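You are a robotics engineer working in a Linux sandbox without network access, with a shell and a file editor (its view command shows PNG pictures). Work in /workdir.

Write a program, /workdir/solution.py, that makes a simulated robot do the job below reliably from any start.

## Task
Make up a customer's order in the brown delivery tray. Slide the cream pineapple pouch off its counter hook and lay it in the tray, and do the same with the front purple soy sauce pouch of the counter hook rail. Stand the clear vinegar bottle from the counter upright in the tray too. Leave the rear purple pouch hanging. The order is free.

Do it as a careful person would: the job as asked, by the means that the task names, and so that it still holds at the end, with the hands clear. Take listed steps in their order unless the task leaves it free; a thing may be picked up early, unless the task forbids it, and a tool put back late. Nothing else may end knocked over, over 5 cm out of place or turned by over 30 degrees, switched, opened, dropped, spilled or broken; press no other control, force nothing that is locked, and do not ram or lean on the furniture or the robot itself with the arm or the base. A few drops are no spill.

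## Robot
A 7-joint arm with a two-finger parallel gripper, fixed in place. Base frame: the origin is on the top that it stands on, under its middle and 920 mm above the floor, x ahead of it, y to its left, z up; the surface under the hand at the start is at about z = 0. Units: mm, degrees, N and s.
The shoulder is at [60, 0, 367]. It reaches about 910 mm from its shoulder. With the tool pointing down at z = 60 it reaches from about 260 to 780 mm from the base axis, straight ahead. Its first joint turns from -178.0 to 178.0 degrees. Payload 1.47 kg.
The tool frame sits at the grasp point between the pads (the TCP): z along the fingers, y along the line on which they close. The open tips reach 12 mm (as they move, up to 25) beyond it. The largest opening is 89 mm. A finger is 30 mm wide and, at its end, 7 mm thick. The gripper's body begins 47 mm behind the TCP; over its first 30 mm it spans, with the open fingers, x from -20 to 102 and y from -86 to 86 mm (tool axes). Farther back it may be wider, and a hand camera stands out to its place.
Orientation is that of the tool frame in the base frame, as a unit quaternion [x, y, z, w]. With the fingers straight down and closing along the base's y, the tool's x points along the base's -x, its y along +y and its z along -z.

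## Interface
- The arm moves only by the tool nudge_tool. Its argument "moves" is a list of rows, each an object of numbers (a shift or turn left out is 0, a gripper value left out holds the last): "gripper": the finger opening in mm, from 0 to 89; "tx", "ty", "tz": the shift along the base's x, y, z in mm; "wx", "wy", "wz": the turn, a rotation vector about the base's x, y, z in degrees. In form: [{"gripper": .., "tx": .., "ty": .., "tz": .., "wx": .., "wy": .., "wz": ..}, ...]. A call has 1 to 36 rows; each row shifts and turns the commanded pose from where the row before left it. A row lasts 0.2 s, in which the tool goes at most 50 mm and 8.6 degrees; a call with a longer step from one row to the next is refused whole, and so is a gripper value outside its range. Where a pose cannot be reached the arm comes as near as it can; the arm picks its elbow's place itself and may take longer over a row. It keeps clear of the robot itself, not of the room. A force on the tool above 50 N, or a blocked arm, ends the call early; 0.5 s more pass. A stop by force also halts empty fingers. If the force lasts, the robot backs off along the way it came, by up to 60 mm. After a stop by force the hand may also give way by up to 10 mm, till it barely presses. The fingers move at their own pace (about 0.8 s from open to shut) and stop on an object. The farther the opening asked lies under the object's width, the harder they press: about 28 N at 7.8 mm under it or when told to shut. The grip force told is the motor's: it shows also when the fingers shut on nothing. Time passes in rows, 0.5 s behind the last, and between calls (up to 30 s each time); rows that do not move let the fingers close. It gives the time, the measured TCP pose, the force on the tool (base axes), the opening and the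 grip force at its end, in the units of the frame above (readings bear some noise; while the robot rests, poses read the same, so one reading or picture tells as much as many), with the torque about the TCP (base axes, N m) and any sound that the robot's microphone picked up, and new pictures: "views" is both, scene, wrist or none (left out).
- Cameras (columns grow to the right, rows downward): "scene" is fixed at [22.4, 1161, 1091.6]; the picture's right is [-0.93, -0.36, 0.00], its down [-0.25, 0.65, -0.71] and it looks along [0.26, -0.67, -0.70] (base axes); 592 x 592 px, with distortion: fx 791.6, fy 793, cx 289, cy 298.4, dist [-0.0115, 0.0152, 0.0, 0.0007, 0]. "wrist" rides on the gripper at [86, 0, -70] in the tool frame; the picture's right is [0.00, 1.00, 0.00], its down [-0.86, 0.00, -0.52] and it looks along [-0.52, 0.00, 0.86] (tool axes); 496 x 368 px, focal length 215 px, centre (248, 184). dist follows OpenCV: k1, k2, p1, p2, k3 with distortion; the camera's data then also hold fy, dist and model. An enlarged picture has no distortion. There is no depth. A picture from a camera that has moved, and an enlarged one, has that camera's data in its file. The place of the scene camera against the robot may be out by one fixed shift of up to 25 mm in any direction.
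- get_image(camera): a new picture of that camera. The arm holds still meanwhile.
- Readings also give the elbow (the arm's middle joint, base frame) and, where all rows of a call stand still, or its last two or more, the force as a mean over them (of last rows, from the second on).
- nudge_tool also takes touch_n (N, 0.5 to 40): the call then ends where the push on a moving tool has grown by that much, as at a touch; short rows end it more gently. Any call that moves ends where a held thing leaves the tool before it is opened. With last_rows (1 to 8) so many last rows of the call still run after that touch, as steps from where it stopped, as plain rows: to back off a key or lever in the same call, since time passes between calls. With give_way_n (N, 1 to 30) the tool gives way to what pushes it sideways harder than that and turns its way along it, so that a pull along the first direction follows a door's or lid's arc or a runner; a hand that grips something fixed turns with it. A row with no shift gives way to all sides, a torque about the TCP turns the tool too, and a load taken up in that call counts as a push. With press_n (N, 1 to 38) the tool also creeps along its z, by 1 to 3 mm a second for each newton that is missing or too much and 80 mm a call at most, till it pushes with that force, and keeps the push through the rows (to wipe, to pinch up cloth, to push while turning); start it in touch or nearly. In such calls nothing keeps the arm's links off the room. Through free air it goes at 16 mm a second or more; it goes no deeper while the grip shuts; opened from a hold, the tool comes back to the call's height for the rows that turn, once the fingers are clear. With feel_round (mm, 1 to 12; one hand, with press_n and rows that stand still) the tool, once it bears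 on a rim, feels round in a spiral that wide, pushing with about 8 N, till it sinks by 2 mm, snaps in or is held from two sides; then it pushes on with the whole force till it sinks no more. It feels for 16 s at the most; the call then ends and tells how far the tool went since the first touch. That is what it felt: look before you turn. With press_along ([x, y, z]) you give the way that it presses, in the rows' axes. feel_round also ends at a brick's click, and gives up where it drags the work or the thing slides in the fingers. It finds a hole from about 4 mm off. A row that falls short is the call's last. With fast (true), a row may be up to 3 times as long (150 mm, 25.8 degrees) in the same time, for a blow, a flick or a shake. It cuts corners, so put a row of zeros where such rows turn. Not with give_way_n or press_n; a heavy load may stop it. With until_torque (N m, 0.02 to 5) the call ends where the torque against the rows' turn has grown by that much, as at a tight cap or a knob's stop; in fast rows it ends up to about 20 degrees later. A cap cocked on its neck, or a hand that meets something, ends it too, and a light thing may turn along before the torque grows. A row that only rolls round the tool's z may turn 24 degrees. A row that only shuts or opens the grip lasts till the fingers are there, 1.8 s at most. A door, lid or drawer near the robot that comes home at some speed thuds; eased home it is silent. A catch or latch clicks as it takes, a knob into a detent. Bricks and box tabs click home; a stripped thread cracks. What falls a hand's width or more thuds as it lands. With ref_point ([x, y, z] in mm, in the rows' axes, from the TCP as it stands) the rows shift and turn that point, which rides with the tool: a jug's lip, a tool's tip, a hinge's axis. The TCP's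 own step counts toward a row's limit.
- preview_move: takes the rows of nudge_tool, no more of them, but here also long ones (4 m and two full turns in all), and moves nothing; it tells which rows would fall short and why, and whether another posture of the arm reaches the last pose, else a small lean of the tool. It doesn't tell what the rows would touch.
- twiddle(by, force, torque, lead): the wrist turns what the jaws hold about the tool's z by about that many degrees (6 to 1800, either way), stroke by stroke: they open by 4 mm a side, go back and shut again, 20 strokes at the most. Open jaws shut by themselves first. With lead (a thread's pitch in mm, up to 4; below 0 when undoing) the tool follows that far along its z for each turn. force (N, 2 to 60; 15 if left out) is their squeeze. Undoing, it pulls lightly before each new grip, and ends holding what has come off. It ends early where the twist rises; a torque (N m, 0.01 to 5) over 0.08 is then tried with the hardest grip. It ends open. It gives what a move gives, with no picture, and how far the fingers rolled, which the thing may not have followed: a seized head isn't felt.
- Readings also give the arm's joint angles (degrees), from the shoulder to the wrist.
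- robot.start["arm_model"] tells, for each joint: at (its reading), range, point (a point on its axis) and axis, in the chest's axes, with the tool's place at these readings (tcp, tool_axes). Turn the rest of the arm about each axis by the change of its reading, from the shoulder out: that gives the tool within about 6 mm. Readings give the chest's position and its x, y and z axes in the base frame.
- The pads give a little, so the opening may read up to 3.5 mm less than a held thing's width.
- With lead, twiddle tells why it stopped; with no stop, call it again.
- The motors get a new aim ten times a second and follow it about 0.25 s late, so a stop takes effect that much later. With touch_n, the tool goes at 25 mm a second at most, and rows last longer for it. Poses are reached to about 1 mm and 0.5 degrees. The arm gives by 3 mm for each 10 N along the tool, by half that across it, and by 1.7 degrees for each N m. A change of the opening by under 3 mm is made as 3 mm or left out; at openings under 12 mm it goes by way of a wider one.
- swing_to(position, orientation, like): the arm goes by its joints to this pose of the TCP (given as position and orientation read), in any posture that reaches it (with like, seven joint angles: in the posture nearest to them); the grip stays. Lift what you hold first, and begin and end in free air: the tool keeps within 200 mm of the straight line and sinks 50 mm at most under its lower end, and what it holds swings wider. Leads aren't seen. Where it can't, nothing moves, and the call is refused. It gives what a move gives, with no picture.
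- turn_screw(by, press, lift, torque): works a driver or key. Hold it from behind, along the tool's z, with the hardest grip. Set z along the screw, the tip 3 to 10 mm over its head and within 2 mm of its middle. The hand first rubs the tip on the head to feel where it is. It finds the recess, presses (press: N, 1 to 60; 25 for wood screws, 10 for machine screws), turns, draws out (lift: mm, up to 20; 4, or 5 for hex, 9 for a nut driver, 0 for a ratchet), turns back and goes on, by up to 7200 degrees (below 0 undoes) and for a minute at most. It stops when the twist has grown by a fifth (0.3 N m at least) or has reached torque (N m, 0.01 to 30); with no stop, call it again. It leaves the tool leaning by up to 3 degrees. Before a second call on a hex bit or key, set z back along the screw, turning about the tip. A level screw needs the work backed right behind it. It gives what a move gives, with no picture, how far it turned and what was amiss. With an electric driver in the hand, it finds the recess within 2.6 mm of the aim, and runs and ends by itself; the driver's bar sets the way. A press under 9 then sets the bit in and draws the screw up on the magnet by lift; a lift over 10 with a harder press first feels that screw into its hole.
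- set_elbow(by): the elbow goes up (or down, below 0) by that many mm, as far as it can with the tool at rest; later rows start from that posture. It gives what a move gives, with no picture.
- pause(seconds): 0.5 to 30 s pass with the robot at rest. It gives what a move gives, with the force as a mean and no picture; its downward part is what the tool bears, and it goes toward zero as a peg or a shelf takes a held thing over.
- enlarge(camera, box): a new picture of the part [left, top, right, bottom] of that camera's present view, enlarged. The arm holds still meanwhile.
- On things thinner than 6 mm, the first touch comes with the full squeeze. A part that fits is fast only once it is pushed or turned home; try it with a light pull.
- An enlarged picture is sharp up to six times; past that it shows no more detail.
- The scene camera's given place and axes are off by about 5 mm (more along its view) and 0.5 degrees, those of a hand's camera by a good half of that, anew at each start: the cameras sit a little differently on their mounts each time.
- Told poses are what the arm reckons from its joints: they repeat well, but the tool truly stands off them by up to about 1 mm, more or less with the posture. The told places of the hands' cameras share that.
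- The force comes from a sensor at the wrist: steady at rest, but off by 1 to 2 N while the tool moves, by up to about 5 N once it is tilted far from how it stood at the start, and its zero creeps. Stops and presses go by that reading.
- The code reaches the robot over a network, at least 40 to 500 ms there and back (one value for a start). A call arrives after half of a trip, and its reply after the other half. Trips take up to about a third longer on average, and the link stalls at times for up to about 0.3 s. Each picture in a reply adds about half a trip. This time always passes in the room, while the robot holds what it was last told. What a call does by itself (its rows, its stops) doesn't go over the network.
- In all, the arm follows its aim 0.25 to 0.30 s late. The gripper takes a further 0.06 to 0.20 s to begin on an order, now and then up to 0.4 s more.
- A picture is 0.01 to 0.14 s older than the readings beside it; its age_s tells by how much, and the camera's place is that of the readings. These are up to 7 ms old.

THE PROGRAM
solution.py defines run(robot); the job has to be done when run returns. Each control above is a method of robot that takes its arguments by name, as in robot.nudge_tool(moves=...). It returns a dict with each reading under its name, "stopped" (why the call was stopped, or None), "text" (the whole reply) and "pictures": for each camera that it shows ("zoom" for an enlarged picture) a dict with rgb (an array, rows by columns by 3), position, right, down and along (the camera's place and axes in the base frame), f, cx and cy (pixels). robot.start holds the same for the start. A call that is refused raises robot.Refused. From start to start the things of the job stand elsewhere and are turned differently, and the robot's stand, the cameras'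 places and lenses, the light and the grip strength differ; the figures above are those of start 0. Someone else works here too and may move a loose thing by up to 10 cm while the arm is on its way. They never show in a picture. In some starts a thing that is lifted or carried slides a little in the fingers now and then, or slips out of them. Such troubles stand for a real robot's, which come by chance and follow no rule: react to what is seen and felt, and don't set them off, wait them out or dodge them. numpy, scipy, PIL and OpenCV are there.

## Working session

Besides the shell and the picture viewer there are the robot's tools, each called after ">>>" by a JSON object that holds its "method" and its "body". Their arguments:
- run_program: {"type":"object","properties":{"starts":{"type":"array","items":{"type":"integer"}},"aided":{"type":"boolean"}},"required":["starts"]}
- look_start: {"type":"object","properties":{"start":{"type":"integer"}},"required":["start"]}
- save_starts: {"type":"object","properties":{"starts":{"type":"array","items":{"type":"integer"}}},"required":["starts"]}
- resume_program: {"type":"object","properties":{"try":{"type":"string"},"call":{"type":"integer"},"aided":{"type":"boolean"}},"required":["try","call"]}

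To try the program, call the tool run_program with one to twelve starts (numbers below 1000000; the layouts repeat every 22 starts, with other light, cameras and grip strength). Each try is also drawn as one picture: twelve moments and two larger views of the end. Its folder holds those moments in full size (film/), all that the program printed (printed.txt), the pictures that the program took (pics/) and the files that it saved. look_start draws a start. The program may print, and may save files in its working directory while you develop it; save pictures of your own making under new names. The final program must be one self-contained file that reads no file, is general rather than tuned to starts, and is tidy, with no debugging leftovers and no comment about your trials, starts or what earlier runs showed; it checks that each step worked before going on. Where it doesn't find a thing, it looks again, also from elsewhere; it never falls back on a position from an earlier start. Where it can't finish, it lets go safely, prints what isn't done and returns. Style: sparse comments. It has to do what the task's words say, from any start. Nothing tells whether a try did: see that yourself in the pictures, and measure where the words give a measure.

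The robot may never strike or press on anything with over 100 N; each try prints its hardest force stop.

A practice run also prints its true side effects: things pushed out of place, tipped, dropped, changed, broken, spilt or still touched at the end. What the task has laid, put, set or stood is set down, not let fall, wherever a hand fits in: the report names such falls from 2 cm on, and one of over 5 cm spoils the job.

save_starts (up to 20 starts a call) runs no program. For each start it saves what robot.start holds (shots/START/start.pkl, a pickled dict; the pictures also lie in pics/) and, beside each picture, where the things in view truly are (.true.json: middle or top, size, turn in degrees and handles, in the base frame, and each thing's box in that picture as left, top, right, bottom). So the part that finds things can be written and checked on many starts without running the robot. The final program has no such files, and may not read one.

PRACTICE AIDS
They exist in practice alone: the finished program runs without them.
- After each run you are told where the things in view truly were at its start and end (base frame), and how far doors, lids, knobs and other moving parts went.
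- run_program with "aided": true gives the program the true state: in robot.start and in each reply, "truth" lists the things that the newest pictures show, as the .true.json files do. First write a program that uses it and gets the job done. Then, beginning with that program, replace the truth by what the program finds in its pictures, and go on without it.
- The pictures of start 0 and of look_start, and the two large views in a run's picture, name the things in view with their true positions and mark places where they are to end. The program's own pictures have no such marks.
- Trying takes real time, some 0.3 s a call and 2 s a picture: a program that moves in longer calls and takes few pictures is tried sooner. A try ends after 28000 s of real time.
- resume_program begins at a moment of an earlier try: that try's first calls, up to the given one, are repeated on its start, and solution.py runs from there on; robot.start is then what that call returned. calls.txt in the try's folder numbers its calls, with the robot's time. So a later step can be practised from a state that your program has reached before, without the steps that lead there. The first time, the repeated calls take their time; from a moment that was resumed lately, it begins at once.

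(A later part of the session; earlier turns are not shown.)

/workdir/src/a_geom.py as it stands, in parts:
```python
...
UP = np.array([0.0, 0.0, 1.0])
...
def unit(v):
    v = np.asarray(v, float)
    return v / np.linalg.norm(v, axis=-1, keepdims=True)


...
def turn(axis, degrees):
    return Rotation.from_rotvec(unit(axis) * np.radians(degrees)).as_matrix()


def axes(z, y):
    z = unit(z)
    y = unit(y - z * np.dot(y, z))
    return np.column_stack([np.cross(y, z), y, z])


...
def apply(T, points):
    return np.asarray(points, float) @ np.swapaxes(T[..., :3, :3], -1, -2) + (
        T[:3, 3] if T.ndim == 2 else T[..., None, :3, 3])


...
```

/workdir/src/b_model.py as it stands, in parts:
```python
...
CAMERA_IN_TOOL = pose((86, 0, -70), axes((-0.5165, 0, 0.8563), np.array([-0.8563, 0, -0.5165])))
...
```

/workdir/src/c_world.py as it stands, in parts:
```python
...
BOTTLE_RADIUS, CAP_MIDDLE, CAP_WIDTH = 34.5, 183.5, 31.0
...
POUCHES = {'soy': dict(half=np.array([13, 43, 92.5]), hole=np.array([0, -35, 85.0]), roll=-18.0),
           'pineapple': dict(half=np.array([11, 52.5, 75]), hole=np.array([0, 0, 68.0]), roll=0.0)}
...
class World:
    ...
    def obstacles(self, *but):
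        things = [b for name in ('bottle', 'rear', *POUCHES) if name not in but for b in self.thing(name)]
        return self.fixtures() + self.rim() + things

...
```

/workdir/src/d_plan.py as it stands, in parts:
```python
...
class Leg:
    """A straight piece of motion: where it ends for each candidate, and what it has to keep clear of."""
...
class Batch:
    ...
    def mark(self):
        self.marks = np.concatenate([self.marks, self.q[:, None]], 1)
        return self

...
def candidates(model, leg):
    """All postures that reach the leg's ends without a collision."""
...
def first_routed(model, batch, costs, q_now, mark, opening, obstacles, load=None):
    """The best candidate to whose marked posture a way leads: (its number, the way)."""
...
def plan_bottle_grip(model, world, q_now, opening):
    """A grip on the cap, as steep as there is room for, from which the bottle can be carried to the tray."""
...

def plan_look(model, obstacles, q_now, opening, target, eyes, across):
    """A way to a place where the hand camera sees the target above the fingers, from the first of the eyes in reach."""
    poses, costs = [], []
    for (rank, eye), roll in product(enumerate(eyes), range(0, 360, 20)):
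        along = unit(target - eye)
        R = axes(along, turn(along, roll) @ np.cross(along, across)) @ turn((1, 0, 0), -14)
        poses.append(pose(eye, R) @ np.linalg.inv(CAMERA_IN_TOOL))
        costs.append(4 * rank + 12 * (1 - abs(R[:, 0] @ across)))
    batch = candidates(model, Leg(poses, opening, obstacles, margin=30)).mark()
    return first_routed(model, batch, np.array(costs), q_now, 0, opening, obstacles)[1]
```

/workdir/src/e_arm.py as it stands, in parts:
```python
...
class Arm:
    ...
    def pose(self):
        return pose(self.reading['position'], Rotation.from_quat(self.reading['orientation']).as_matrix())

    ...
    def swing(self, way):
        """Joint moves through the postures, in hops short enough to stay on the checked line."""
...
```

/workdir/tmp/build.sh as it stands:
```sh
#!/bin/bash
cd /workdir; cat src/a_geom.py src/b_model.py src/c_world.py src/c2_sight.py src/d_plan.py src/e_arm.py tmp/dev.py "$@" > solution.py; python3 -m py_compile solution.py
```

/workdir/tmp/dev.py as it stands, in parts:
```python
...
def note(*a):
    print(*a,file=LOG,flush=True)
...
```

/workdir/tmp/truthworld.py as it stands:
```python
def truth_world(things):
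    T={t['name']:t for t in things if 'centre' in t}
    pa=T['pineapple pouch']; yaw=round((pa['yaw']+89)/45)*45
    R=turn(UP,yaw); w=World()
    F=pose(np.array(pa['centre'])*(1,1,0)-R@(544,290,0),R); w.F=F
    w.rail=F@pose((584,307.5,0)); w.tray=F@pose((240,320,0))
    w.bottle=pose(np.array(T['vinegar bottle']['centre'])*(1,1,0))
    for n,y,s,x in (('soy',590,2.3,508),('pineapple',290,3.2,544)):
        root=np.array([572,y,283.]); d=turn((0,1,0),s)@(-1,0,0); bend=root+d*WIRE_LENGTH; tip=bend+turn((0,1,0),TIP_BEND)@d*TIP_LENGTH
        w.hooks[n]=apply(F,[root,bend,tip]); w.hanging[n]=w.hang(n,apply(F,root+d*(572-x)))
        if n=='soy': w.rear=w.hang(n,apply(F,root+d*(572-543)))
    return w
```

View /workdir/tmp/v.png

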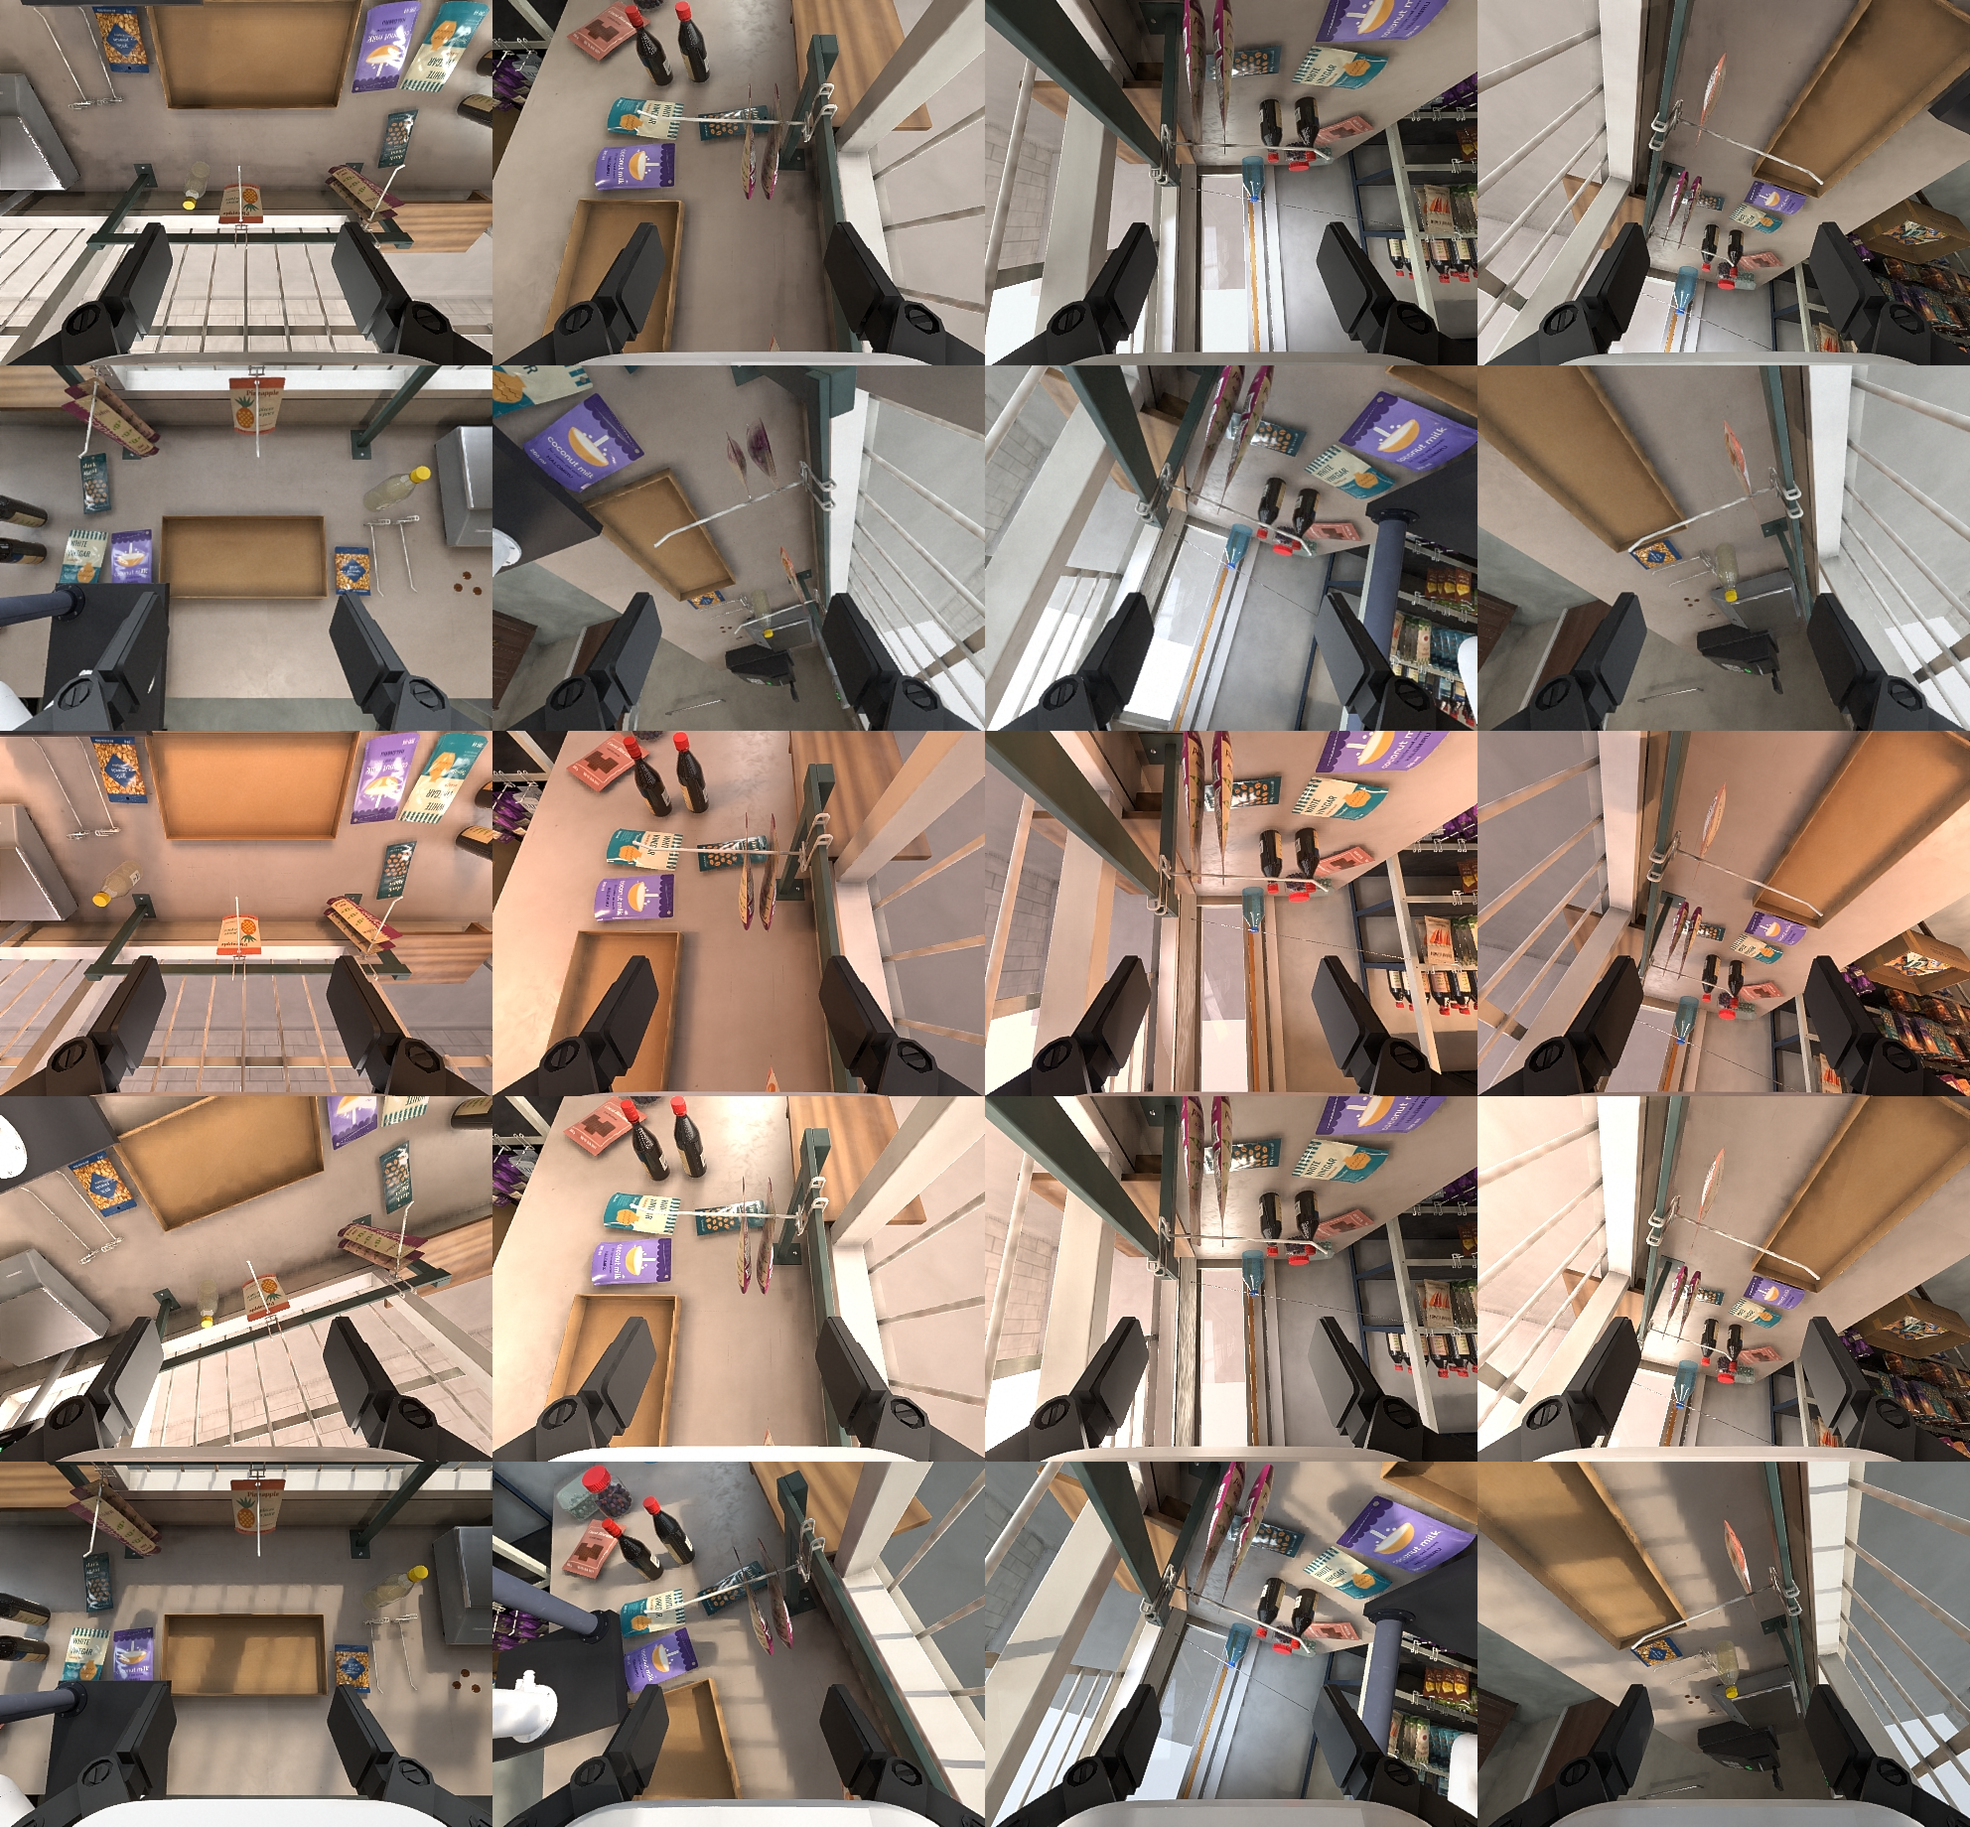

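```bash
cd /workdir && python3 - <<'E'
s=open('src/d_plan.py').read()
s=s[:s.index("def plan_look")]+'''def viewpoints(world, target, distance, *angles):
    """Places at these (azimuth from the rail's front, elevation) about the target."""
    return [target + distance * world.rail[:3, :3] @ turn(UP, -a) @ turn((0, 1, 0), e) @ (-1, 0, 0) for a, e in angles]


def plan_look(model, obstacles, q_now, opening, target, eyes, right=np.zeros(3)):
    """A way to where the hand camera sees the target above the fingers, from one of the first eyes in reach."""
    poses, costs = [], []
    for (rank, eye), roll in product(enumerate(eyes), range(0, 360, 20)):
        along = unit(target - eye)
        R = axes(along, turn(along, roll) @ (0.01, 0, 1)) @ turn((1, 0, 0), -14)
        poses.append(pose(eye, R) @ np.linalg.inv(CAMERA_IN_TOOL))
        costs.append(4 * rank - 40 * R[:, 0] @ right)
    batch = candidates(model, Leg(poses, opening, obstacles, margin=30)).mark()
    return first_routed(model, batch, np.array(costs), q_now, 0, opening, obstacles)[1]
'''
open('src/d_plan.py','w').write(s)
E
cat > tmp/x2.py <<'E'
def run(robot):
    arm=Arm(robot); M=arm.model; w=truth_world(robot.start['truth'])
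    def look(tag,target,eyes,*right):
        way=plan_look(M,w.obstacles(),arm.q,89,target,eyes,*right); arm.swing(way)
        pic=robot.get_image(camera='wrist')['pictures']['wrist']; pics[tag]=pic
        note(tag,apply(np.linalg.inv(w.F),pic['position']),np.degrees(arm.q))
    pics={}
    R=w.rail; t=apply(R,(-225,0,60))
    look('over',t,viewpoints(w,t,620,(0,66),(20,66),(-20,66),(0,58)),R[:3,1]); pics['scene']=robot.get_image(camera='scene')['pictures']['scene']
    for n in ('soy','pineapple'):
        hole=apply(w.hanging[n],POUCHES[n]['hole']); t=hole-35*R[:3,0]-30*UP
        for side in (1,-1):
            try: look(n+str(side),t,viewpoints(w,t,270,(side*52,38),(side*52,50),(side*40,38)))
            except Trouble: note('no',n,side)
    cap=apply(w.bottle,CAP_MIDDLE*UP)
    look('cap',cap,viewpoints(w,cap,280,(0,45),(40,45),(-40,45),(0,33)))
    g,way=plan_bottle_grip(M,w,arm.q,89); arm.swing(way); pics['cap2']=robot.get_image(camera='wrist')['pictures']['wrist']
    pickle.dump((pics,robot.start['truth'],robot.start['pictures']),open('looks.pkl','wb'))
import time,pickle
E
tmp/build.sh tmp/truthworld.py tmp/x2.py
```

```text
(no output)
```

>>> {"method": "run_program", "body": {"starts": [0,4,13,15,17,19,26,33], "aided": true}}

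```text
start 0: the program ran to its end; ended at 44 s after 26 calls; force stops 0; side effects: none; picture: runs/013_start0/film.png
truly, at the start (base frame, mm): soy sauce pouch middle [508.0, 597.0, 194.0], turned -89.0 degrees; delivery tray top [240.0, 320.0, 4.0], turned 0.0 degrees; pineapple pouch middle [544.0, 290.0, 216.0], turned -89.0 degrees; vinegar bottle middle [575.0, 143.0, 94.0], turned 2.0 degrees; delivery tray middle [240.0, 320.0, 20.0], turned 0.0 degrees; coconut milk pouch middle [225.0, 650.0, 9.0], turned -84.0 degrees
truly, at the end (base frame, mm): soy sauce pouch middle [508.0, 597.0, 194.0], turned -89.0 degrees; delivery tray top [240.0, 320.0, 4.0], turned 0.0 degrees; pineapple pouch middle [544.0, 290.0, 216.0], turned -89.0 degrees; vinegar bottle middle [575.0, 143.0, 94.0], turned 2.0 degrees; bottle cap middle [575.0, 143.0, 183.0], turned 2.0 degrees; third counter hook middle [486.0, 290.0, 294.0], turned -90.0 degrees; spare hook middle [237.0, -76.0, 9.0], turned 36.0 degrees; spare hook middle [246.0, -168.0, 9.0], turned 40.0 degrees; delivery tray middle [240.0, 320.0, 20.0], turned 0.0 degrees; peanut bag middle [199.0, 0.0, 10.0], turned -92.0 degrees

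start 4: the program ran to its end; ended at 34 s after 24 calls; force stops 0; side effects: none; picture: runs/013_start4/film.png
truly, at the start (base frame, mm): soy sauce pouch middle [53.0, 558.0, 194.0], turned 1.0 degrees; delivery tray top [330.0, 290.0, 4.0], turned 90.0 degrees; pineapple pouch middle [360.0, 594.0, 216.0], turned 1.0 degrees; vinegar bottle middle [730.0, 460.0, 94.0], turned 2.0 degrees; third counter hook middle [360.0, 536.0, 294.0], turned 0.0 degrees; first counter hook middle [60.0, 536.0, 294.0], turned 0.0 degrees; delivery tray middle [330.0, 290.0, 20.0], turned 90.0 degrees
truly, at the end (base frame, mm): soy sauce pouch middle [53.0, 558.0, 194.0], turned 1.0 degrees; pineapple pouch middle [360.0, 594.0, 216.0], turned 1.0 degrees; vinegar bottle middle [730.0, 460.0, 94.0], turned 2.0 degrees; bottle cap middle [730.0, 460.0, 183.0], turned 2.0 degrees; spare hook middle [726.0, 287.0, 9.0], turned 126.0 degrees; spare hook middle [818.0, 296.0, 9.0], turned 130.0 degrees; peanut bag middle [650.0, 249.0, 10.0], turned -2.0 degrees; third counter hook middle [360.0, 536.0, 294.0], turned 0.0 degrees; shop scale middle [1080.0, 500.0, 210.0], turned 0.0 degrees; coin middle [960.0, 200.0, 1.0], turned 90.0 degrees; coin middle [990.0, 235.0, 1.0], turned 90.0 degrees

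start 13: the program ran to its end; ended at 32 s after 24 calls; force stops 0; side effects: none; picture: runs/013_start13/film.png
truly, at the start (base frame, mm): soy sauce pouch middle [781.0, 63.0, 194.0], turned -134.0 degrees; delivery tray top [396.0, 57.0, 4.0], turned -45.0 degrees; pineapple pouch middle [590.0, -179.0, 216.0], turned -134.0 degrees; vinegar bottle middle [221.0, -407.0, 94.0], turned -12.0 degrees; third counter hook middle [549.0, -139.0, 294.0], turned -135.0 degrees; bottle cap middle [221.0, -407.0, 183.0], turned -12.0 degrees
truly, at the end (base frame, mm): soy sauce pouch middle [781.0, 63.0, 194.0], turned -134.0 degrees; delivery tray top [396.0, 57.0, 4.0], turned -45.0 degrees; pineapple pouch middle [590.0, -179.0, 216.0], turned -134.0 degrees; vinegar bottle middle [221.0, -407.0, 94.0], turned -12.0 degrees; bottle cap middle [221.0, -407.0, 183.0], turned -12.0 degrees; spare hook middle [55.0, -293.0, 9.0], turned -5.0 degrees; spare hook middle [114.0, -221.0, 9.0], turned -9.0 degrees; shop scale middle [14.0, -622.0, 210.0], turned -135.0 degrees; peanut bag middle [141.0, -141.0, 10.0], turned -137.0 degrees; third counter hook middle [549.0, -139.0, 294.0], turned -135.0 degrees
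truly, parts that move: shop scale tare button slides from 0 (shut) to 2 (open) mm: -0 at the start, -0 to -0 on the way, -0 at the end

start 15: the program ran to its end; ended at 29 s after 19 calls; force stops 0; side effects: none; picture: runs/013_start15/film.png
truly, at the start (base frame, mm): soy sauce pouch middle [508.0, 697.0, 194.0], turned -89.0 degrees; delivery tray top [240.0, 420.0, 4.0], turned 0.0 degrees; pineapple pouch middle [544.0, 390.0, 216.0], turned -89.0 degrees; vinegar bottle middle [461.0, 46.0, 94.0], turned -179.0 degrees; third counter hook middle [486.0, 390.0, 294.0], turned -90.0 degrees; bottle cap middle [461.0, 46.0, 183.0], turned -179.0 degrees; delivery tray middle [240.0, 420.0, 20.0], turned 0.0 degrees; first counter hook middle [486.0, 690.0, 294.0], turned -90.0 degrees
truly, at the end (base frame, mm): soy sauce pouch middle [508.0, 697.0, 194.0], turned -89.0 degrees; delivery tray top [240.0, 420.0, 4.0], turned 0.0 degrees; pineapple pouch middle [544.0, 390.0, 216.0], turned -89.0 degrees; vinegar bottle middle [461.0, 46.0, 94.0], turned -179.0 degrees; bottle cap middle [461.0, 46.0, 183.0], turned -179.0 degrees; spare hook middle [237.0, 24.0, 9.0], turned 36.0 degrees; spare hook middle [246.0, -68.0, 9.0], turned 40.0 degrees; third counter hook middle [486.0, 390.0, 294.0], turned -90.0 degrees; peanut bag middle [199.0, 100.0, 10.0], turned -92.0 degrees; shop scale middle [450.0, -330.0, 210.0], turned -90.0 degrees

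start 17: the program ran to its end; ended at 41 s after 21 calls; force stops 0; side effects: none; picture: runs/013_start17/film.png
truly, at the start (base frame, mm): soy sauce pouch middle [508.0, 697.0, 194.0], turned -89.0 degrees; delivery tray top [240.0, 420.0, 4.0], turned 0.0 degrees; pineapple pouch middle [544.0, 390.0, 216.0], turned -89.0 degrees; vinegar bottle middle [600.0, 207.0, 94.0], turned 143.0 degrees; third counter hook middle [486.0, 390.0, 294.0], turned -90.0 degrees; bottle cap middle [600.0, 207.0, 183.0], turned 143.0 degrees
truly, at the end (base frame, mm): soy sauce pouch middle [508.0, 697.0, 194.0], turned -89.0 degrees; delivery tray top [240.0, 420.0, 4.0], turned 0.0 degrees; pineapple pouch middle [544.0, 390.0, 216.0], turned -89.0 degrees; vinegar bottle middle [600.0, 207.0, 94.0], turned 143.0 degrees; bottle cap middle [600.0, 207.0, 183.0], turned 143.0 degrees; third counter hook middle [486.0, 390.0, 294.0], turned -90.0 degrees; spare hook middle [237.0, 24.0, 9.0], turned 36.0 degrees; spare hook middle [246.0, -68.0, 9.0], turned 40.0 degrees; peanut bag middle [199.0, 100.0, 10.0], turned -92.0 degrees; delivery tray middle [240.0, 420.0, 20.0], turned 0.0 degrees

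start 19: the program ran to its end; ended at 34 s after 26 calls; force stops 0; side effects: none; picture: runs/013_start19/film.png
truly, at the start (base frame, mm): soy sauce pouch middle [508.0, 597.0, 194.0], turned -89.0 degrees; delivery tray top [240.0, 320.0, 4.0], turned 0.0 degrees; pineapple pouch middle [544.0, 290.0, 216.0], turned -89.0 degrees; vinegar bottle middle [628.0, 43.0, 94.0], turned -59.0 degrees; bottle cap middle [628.0, 43.0, 183.0], turned -59.0 degrees; third counter hook middle [486.0, 290.0, 294.0], turned -90.0 degrees; spare hook middle [237.0, -76.0, 9.0], turned 36.0 degrees; spare hook middle [246.0, -168.0, 9.0], turned 40.0 degrees
truly, at the end (base frame, mm): soy sauce pouch middle [508.0, 597.0, 194.0], turned -89.0 degrees; delivery tray top [240.0, 320.0, 4.0], turned 0.0 degrees; pineapple pouch middle [544.0, 290.0, 216.0], turned -89.0 degrees; vinegar bottle middle [628.0, 43.0, 94.0], turned -59.0 degrees; bottle cap middle [628.0, 43.0, 183.0], turned -59.0 degrees; third counter hook middle [486.0, 290.0, 294.0], turned -90.0 degrees; spare hook middle [237.0, -76.0, 9.0], turned 36.0 degrees; spare hook middle [246.0, -168.0, 9.0], turned 40.0 degrees; peanut bag middle [199.0, 0.0, 10.0], turned -92.0 degrees

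start 26: the program ran to its end; ended at 37 s after 23 calls; force stops 0; side effects: none; picture: runs/013_start26/film.png
truly, at the start (base frame, mm): soy sauce pouch middle [53.0, 558.0, 194.0], turned 1.0 degrees; delivery tray top [330.0, 290.0, 4.0], turned 90.0 degrees; pineapple pouch middle [360.0, 594.0, 216.0], turned 1.0 degrees; vinegar bottle middle [730.0, 460.0, 94.0], turned 2.0 degrees; first counter hook middle [60.0, 536.0, 294.0], turned 0.0 degrees; soy sauce pouch middle [53.0, 593.0, 192.0], turned 2.0 degrees; third counter hook middle [360.0, 536.0, 294.0], turned 0.0 degrees; bottle cap middle [-300.0, 410.0, 181.0], turned 0.0 degrees; dark roast coffee packet middle [-130.0, 519.0, 8.0], turned 10.0 degrees; bottle cap middle [-290.0, 300.0, 178.0], turned 0.0 degrees
truly, at the end (base frame, mm): soy sauce pouch middle [53.0, 558.0, 194.0], turned 1.0 degrees; delivery tray top [330.0, 290.0, 4.0], turned 90.0 degrees; pineapple pouch middle [360.0, 594.0, 216.0], turned 1.0 degrees; vinegar bottle middle [730.0, 460.0, 94.0], turned 2.0 degrees; bottle cap middle [730.0, 460.0, 183.0], turned 2.0 degrees; spare hook middle [726.0, 287.0, 9.0], turned 126.0 degrees; spare hook middle [818.0, 296.0, 9.0], turned 130.0 degrees; peanut bag middle [650.0, 249.0, 10.0], turned -2.0 degrees; third counter hook middle [360.0, 536.0, 294.0], turned 0.0 degrees; shop scale middle [1080.0, 500.0, 210.0], turned 0.0 degrees; coin middle [960.0, 200.0, 1.0], turned 90.0 degrees; coin middle [990.0, 235.0, 1.0], turned 90.0 degrees

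start 33: the program ran to its end; ended at 31 s after 20 calls; force stops 0; side effects: none; picture: runs/013_start33/film.png
truly, at the start (base frame, mm): soy sauce pouch middle [508.0, 697.0, 194.0], turned -89.0 degrees; delivery tray top [240.0, 420.0, 4.0], turned 0.0 degrees; pineapple pouch middle [544.0, 390.0, 216.0], turned -89.0 degrees; vinegar bottle middle [449.0, 315.0, 94.0], turned -31.0 degrees; bottle cap middle [449.0, 315.0, 183.0], turned -31.0 degrees; third counter hook middle [486.0, 390.0, 294.0], turned -90.0 degrees; spare hook middle [237.0, 24.0, 9.0], turned 36.0 degrees
truly, at the end (base frame, mm): soy sauce pouch middle [508.0, 697.0, 194.0], turned -89.0 degrees; delivery tray top [240.0, 420.0, 4.0], turned 0.0 degrees; pineapple pouch middle [544.0, 390.0, 216.0], turned -89.0 degrees; vinegar bottle middle [449.0, 315.0, 94.0], turned -31.0 degrees; bottle cap middle [449.0, 315.0, 183.0], turned -31.0 degrees; third counter hook middle [486.0, 390.0, 294.0], turned -90.0 degrees; delivery tray middle [240.0, 420.0, 20.0], turned 0.0 degrees; spare hook middle [237.0, 24.0, 9.0], turned 36.0 degrees; first counter hook middle [486.0, 690.0, 294.0], turned -90.0 degrees; peanut bag middle [199.0, 100.0, 10.0], turned -92.0 degrees; soy sauce pouch middle [543.0, 697.0, 192.0], turned -88.0 degrees
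```

```bash
cd /workdir && ls && ls src tmp runs && cat src/a_geom.py src/b_model.py
```

```text
__pycache__
pics
runs
shots
solution.py
src
start0
tmp
runs:
003_start4
004_start13
005_start9
006_start0
007_start9
008_start9
009_start0
009_start10
009_start13
009_start16
009_start19
009_start4
010_start1
010_start11
010_start2
010_start3
010_start30
010_start34
010_start5
010_start7
011_start34
012_start0
012_start13
012_start15
012_start17
012_start19
012_start26
012_start34
012_start4
013_start0
013_start13
013_start15
013_start17
013_start19
013_start26
013_start33
013_start4

src:
a_geom.py
b_model.py
c2_sight.py
c_world.py
d_plan.py
e_arm.py

tmp:
aided1.py
aided2.py
aided3.py
build.sh
col.py
dbg.py
dev.py
k.py
lib0.py
m.py
mont.py
off.py
offall.sh
ov.py
pr.sh
pre.py
s1.py
s2.py
s3.py
s4.py
s5.py
scene_a.png
scene_b.png
t1.py
t2.py
top.py
truthworld.py
v.png
w0.png
w1.png
w2.png
w3.png
wrist_a.png
wrist_b.png
x1.py
x2.py
"""Makes up the order: the vinegar bottle, the front soy pouch and the pineapple pouch go into the tray."""
from itertools import product

import cv2
import numpy as np
from scipy import ndimage, optimize
from scipy.sparse import csgraph
from scipy.spatial.transform import Rotation

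UP = np.array([0.0, 0.0, 1.0])


class Trouble(Exception):
    """A step did not work."""


# ---------------------------------------------------------------- geometry

def unit(v):
    v = np.asarray(v, float)
    return v / np.linalg.norm(v, axis=-1, keepdims=True)


def heading(degrees):
    return np.array([np.cos(np.radians(degrees)), np.sin(np.radians(degrees)), 0.0])


def azimuth(v):
    return np.degrees(np.arctan2(v[1], v[0]))


def turn(axis, degrees):
    return Rotation.from_rotvec(unit(axis) * np.radians(degrees)).as_matrix()


def axes(z, y):
    z = unit(z)
    y = unit(y - z * np.dot(y, z))
    return np.column_stack([np.cross(y, z), y, z])


def pose(position, rotation=None):
    T = np.eye(4)
    T[:3, 3] = position
    if rotation is not None:
        T[:3, :3] = rotation
    return T


def shifted(T, by):
    T = T.copy()
    T[..., :3, 3] += by
    return T


def apply(T, points):
    return np.asarray(points, float) @ np.swapaxes(T[..., :3, :3], -1, -2) + (
        T[:3, 3] if T.ndim == 2 else T[..., None, :3, 3])


def difference(A, B):
    """Shift (mm) and rotation vector (rad), in base axes, that take pose A to pose B."""
    R = B[..., :3, :3] @ np.swapaxes(A[..., :3, :3], -1, -2)
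    return B[..., :3, 3] - A[..., :3, 3], Rotation.from_matrix(R).as_rotvec()


def between(A, B, share):
    shift, spin = difference(A, B)
    T = shifted(A, shift * share)
    T[..., :3, :3] = Rotation.from_rotvec(spin * share).as_matrix() @ A[..., :3, :3]
    return T


def box(T, half, radius=0.0):
    """An obstacle: a box with half sizes `half` at pose T, grown by `radius`."""
    return T, np.asarray(half, float), radius


def rod(a, b, radius):
    a, b = np.asarray(a, float), np.asarray(b, float)
    return box(pose((a + b) / 2, axes(b - a, np.array([0.3, 0.8, 0.1]))), (0, 0, np.linalg.norm(b - a) / 2), radius)


def gap(balls, radii, obstacles):
    """Least distance from each set of balls to the obstacles."""
    least = np.full(balls.shape[:-2], 1e3)
    for T, half, radius in obstacles:
        d = np.abs((balls - T[:3, 3]) @ T[:3, :3]) - half
        outside = np.maximum(d, 0)
        distance = np.sqrt(np.einsum('...i,...i', outside, outside)) - radius - radii
        least = np.minimum(least, distance.min(-1))
    return least


def ball_grid(xs, ys, zs, radius):
    return np.array([(x, y, z, radius) for x, y, z in product(xs, ys, zs)], float)


# ---------------------------------------------------------------- model of the robot

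CAMERA_IN_TOOL = pose((86, 0, -70), axes((-0.5165, 0, 0.8563), np.array([-0.8563, 0, -0.5165])))
ROBOT_POLE = rod((-100, 172, 100), (-100, 172, 1000), 45)
ROBOT_STAND = [box(pose((0, 48, 50)), (142, 192, 52)), ROBOT_POLE, rod((60, 0, 100), (60, 0, 370), 68)]


def tip_reach(opening):
    """How far the finger tips stand beyond the TCP."""
    return 25 - 13 * (opening / 89) ** 2.2


def finger_balls(opening):
    y, z = opening / 2, tip_reach(opening)
    return np.vstack([ball_grid((-10, 0, 10), (-y - 3.5, y + 3.5), (z - 4,), 4.5),
                      ball_grid((-8, 8), (-y - 6, y + 6), (z - 17, z - 31), 8)])


def hand_balls(opening):
    y, z = opening / 2, tip_reach(opening)
    wide = 39 + 0.4 * opening
    return np.vstack([ball_grid((0,), (-y - 10, y + 10), (z - 49,), 15),
                      ball_grid((0,), (-wide, wide), (z - 73, z - 85), 14),
                      ball_grid((0,), (-32, 0, 32), (-70,), 22),
                      ball_grid((-6, 6), (-22, 22), (-95, -124), 31),
                      [(-40, 0, -105, 22), (92, 0, -76, 25), (66, 0, -106, 14), (48, 0, -124, 16),
                       (0, 0, -165, 46), (0, -50, -168, 16)]])


class Model:
    """Kinematics and a ball model of the arm; works on whole batches of postures (radians)."""

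    def __init__(self, start):
        m = start['arm_model']
        chest = np.array(start['chest position'])
        self.limits = np.radians(m['range'])
        self.axis, self.point = unit(m['axis']), np.array(m['point']) + chest
        tool = pose(m['tcp'] + chest, Rotation.from_matrix(np.array(m['tool_axes']).T).as_matrix())
        # Re-express the chain about the posture with all joints at zero.
        straight = self.links(-np.radians(m['at']))
        self.tool = straight[6] @ tool
        self.point = np.array([apply(T, p) for T, p in zip(straight, self.point)])
        self.axis = np.array([T[:3, :3] @ a for T, a in zip(straight, self.axis)])
        shoulder, elbow, wrist, flange = self.point[[1, 3, 5, 6]]
        self.arm_balls = [(1, shoulder + (0, 0, 110), 80), (1, shoulder + (0, 0, 190), 62),
                          (2, elbow - (25, 0, 40), 66), (3, elbow + (0, 35, 0), 62), (3, elbow - (0, 35, 0), 62),
                          (3, wrist - (-15, 0, 285), 68), (3, wrist - (0, 0, 220), 52),
                          (4, wrist - (0, 0, 160), 50), (4, wrist - (0, 30, 118), 48),
                          (4, wrist - (0, 62, 65), 40), (4, wrist - (0, 52, 0), 44),
                          (5, wrist + (0, 8, 0), 50), (5, flange - (0, 0, 98), 48), (5, flange - (0, 0, 55), 46)]

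    def links(self, q):
        q = np.asarray(q, float)
        T, chain = np.eye(4), []
        for i, (axis, point) in enumerate(zip(self.axis, self.point)):
            K = np.cross(np.eye(3), axis)
            angle = q[..., i, None, None]
            step = np.zeros(q.shape[:-1] + (4, 4))
            step[..., :3, :3] = np.eye(3) + np.sin(angle) * K + (1 - np.cos(angle)) * (K @ K)
            step[..., :3, 3] = point - step[..., :3, :3] @ point
            step[..., 3, 3] = 1
            T = T @ step
            chain.append(T)
        return chain

    def tcp(self, q):
        return self.links(q)[6] @ self.tool

    def solve(self, goal, q, rounds):
        """Least-norm steps toward the goal poses, as the arm itself takes them."""
        for k in range(rounds + 1):
            chain = self.links(q)
            T = chain[6] @ self.tool
            shift, spin = difference(T, goal)
            error = np.concatenate([shift / 300, spin], -1)
            if k == rounds:
                return q, np.linalg.norm(error, axis=-1) < 0.004
            axis = np.stack([L[:, :3, :3] @ a for L, a in zip(chain, self.axis)], 1)
            point = np.stack([L[:, :3, :3] @ p + L[:, :3, 3] for L, p in zip(chain, self.point)], 1)
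            J = np.concatenate([np.cross(axis, T[:, None, :3, 3] - point) / 300, axis], -1)
            step = (J @ np.linalg.solve(np.swapaxes(J, 1, 2) @ J + 1e-3 * np.eye(6), error[..., None]))[..., 0]
            step /= np.maximum(1, np.abs(step).max(-1, keepdims=True) / 0.35)
            q = np.clip(q + step, *self.limits.T)

    def postures(self, goals):
        """Elbow-up postures that reach the goals: (index of the goal, posture)."""
        wrist = goals[:, :3, 3] - 247 * goals[:, :3, 2] - self.point[1]
        reach = np.clip(np.linalg.norm(wrist, axis=1), 200, 620)
        seeds = []
        for swivel in (-0.7, 0, 0.7):
            q = np.zeros((len(goals), 7))
            inner = np.arccos(reach / 650)
            q[:, 0] = np.arctan2(wrist[:, 1], wrist[:, 0]) - 0.8 * swivel
            q[:, 1] = np.arctan2(np.hypot(wrist[:, 0], wrist[:, 1]), wrist[:, 2]) - inner - 0.18
            q[:, 2] = swivel
            q[:, 3] = 2 * inner + 0.4
            M = np.swapaxes(self.links(q)[3][:, :3, :3], 1, 2) @ goals[:, :3, :3] @ self.tool[:3, :3].T
            q[:, 4] = np.arctan2(M[:, 1, 2], M[:, 0, 2])
            q[:, 5] = np.arccos(np.clip(M[:, 2, 2], -1, 1))
            q[:, 6] = np.arctan2(M[:, 2, 1], -M[:, 2, 0])
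            seeds.append(np.clip(q, *self.limits.T))
        index = np.tile(np.arange(len(goals)), len(seeds))
        q, reached = self.solve(goals[index], np.vstack(seeds), 12)
        return index[reached], q[reached]

    def comfort(self, q):
        """Degrees to the nearest joint limit, stretched elbow or straight wrist."""
        spare = np.minimum(q - self.limits[:, 0], self.limits[:, 1] - q).min(-1)
        return np.degrees(np.minimum(spare, np.minimum(q[..., 3] - 0.5, q[..., 5] - 0.12)))

    def clearance(self, q, opening, obstacles, load=None, near=()):
        """Least gap of the robot and its load to the obstacles; the fingers and load may touch those in `near`."""
        chain = self.links(q)
        T = chain[6] @ self.tool
        arm = np.stack([chain[i][..., :3, :3] @ p + chain[i][..., :3, 3] for i, p, _ in self.arm_balls], -2)
        arm_radii = np.array([r for _, _, r in self.arm_balls], float)
        hand, ends = hand_balls(opening), finger_balls(opening)
        if load is not None:
            ends = np.vstack([ends, load])
        everything = list(obstacles) + list(near)
        return np.min([gap(arm, arm_radii + 8, everything + [ROBOT_POLE]),
                       gap(arm[..., 7:, :], arm_radii[7:], ROBOT_STAND),
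                       gap(apply(T, hand[:, :3]), hand[:, 3], everything + ROBOT_STAND),
                       gap(apply(T, ends[:, :3]), ends[:, 3], list(obstacles) + ROBOT_STAND)], 0)
```

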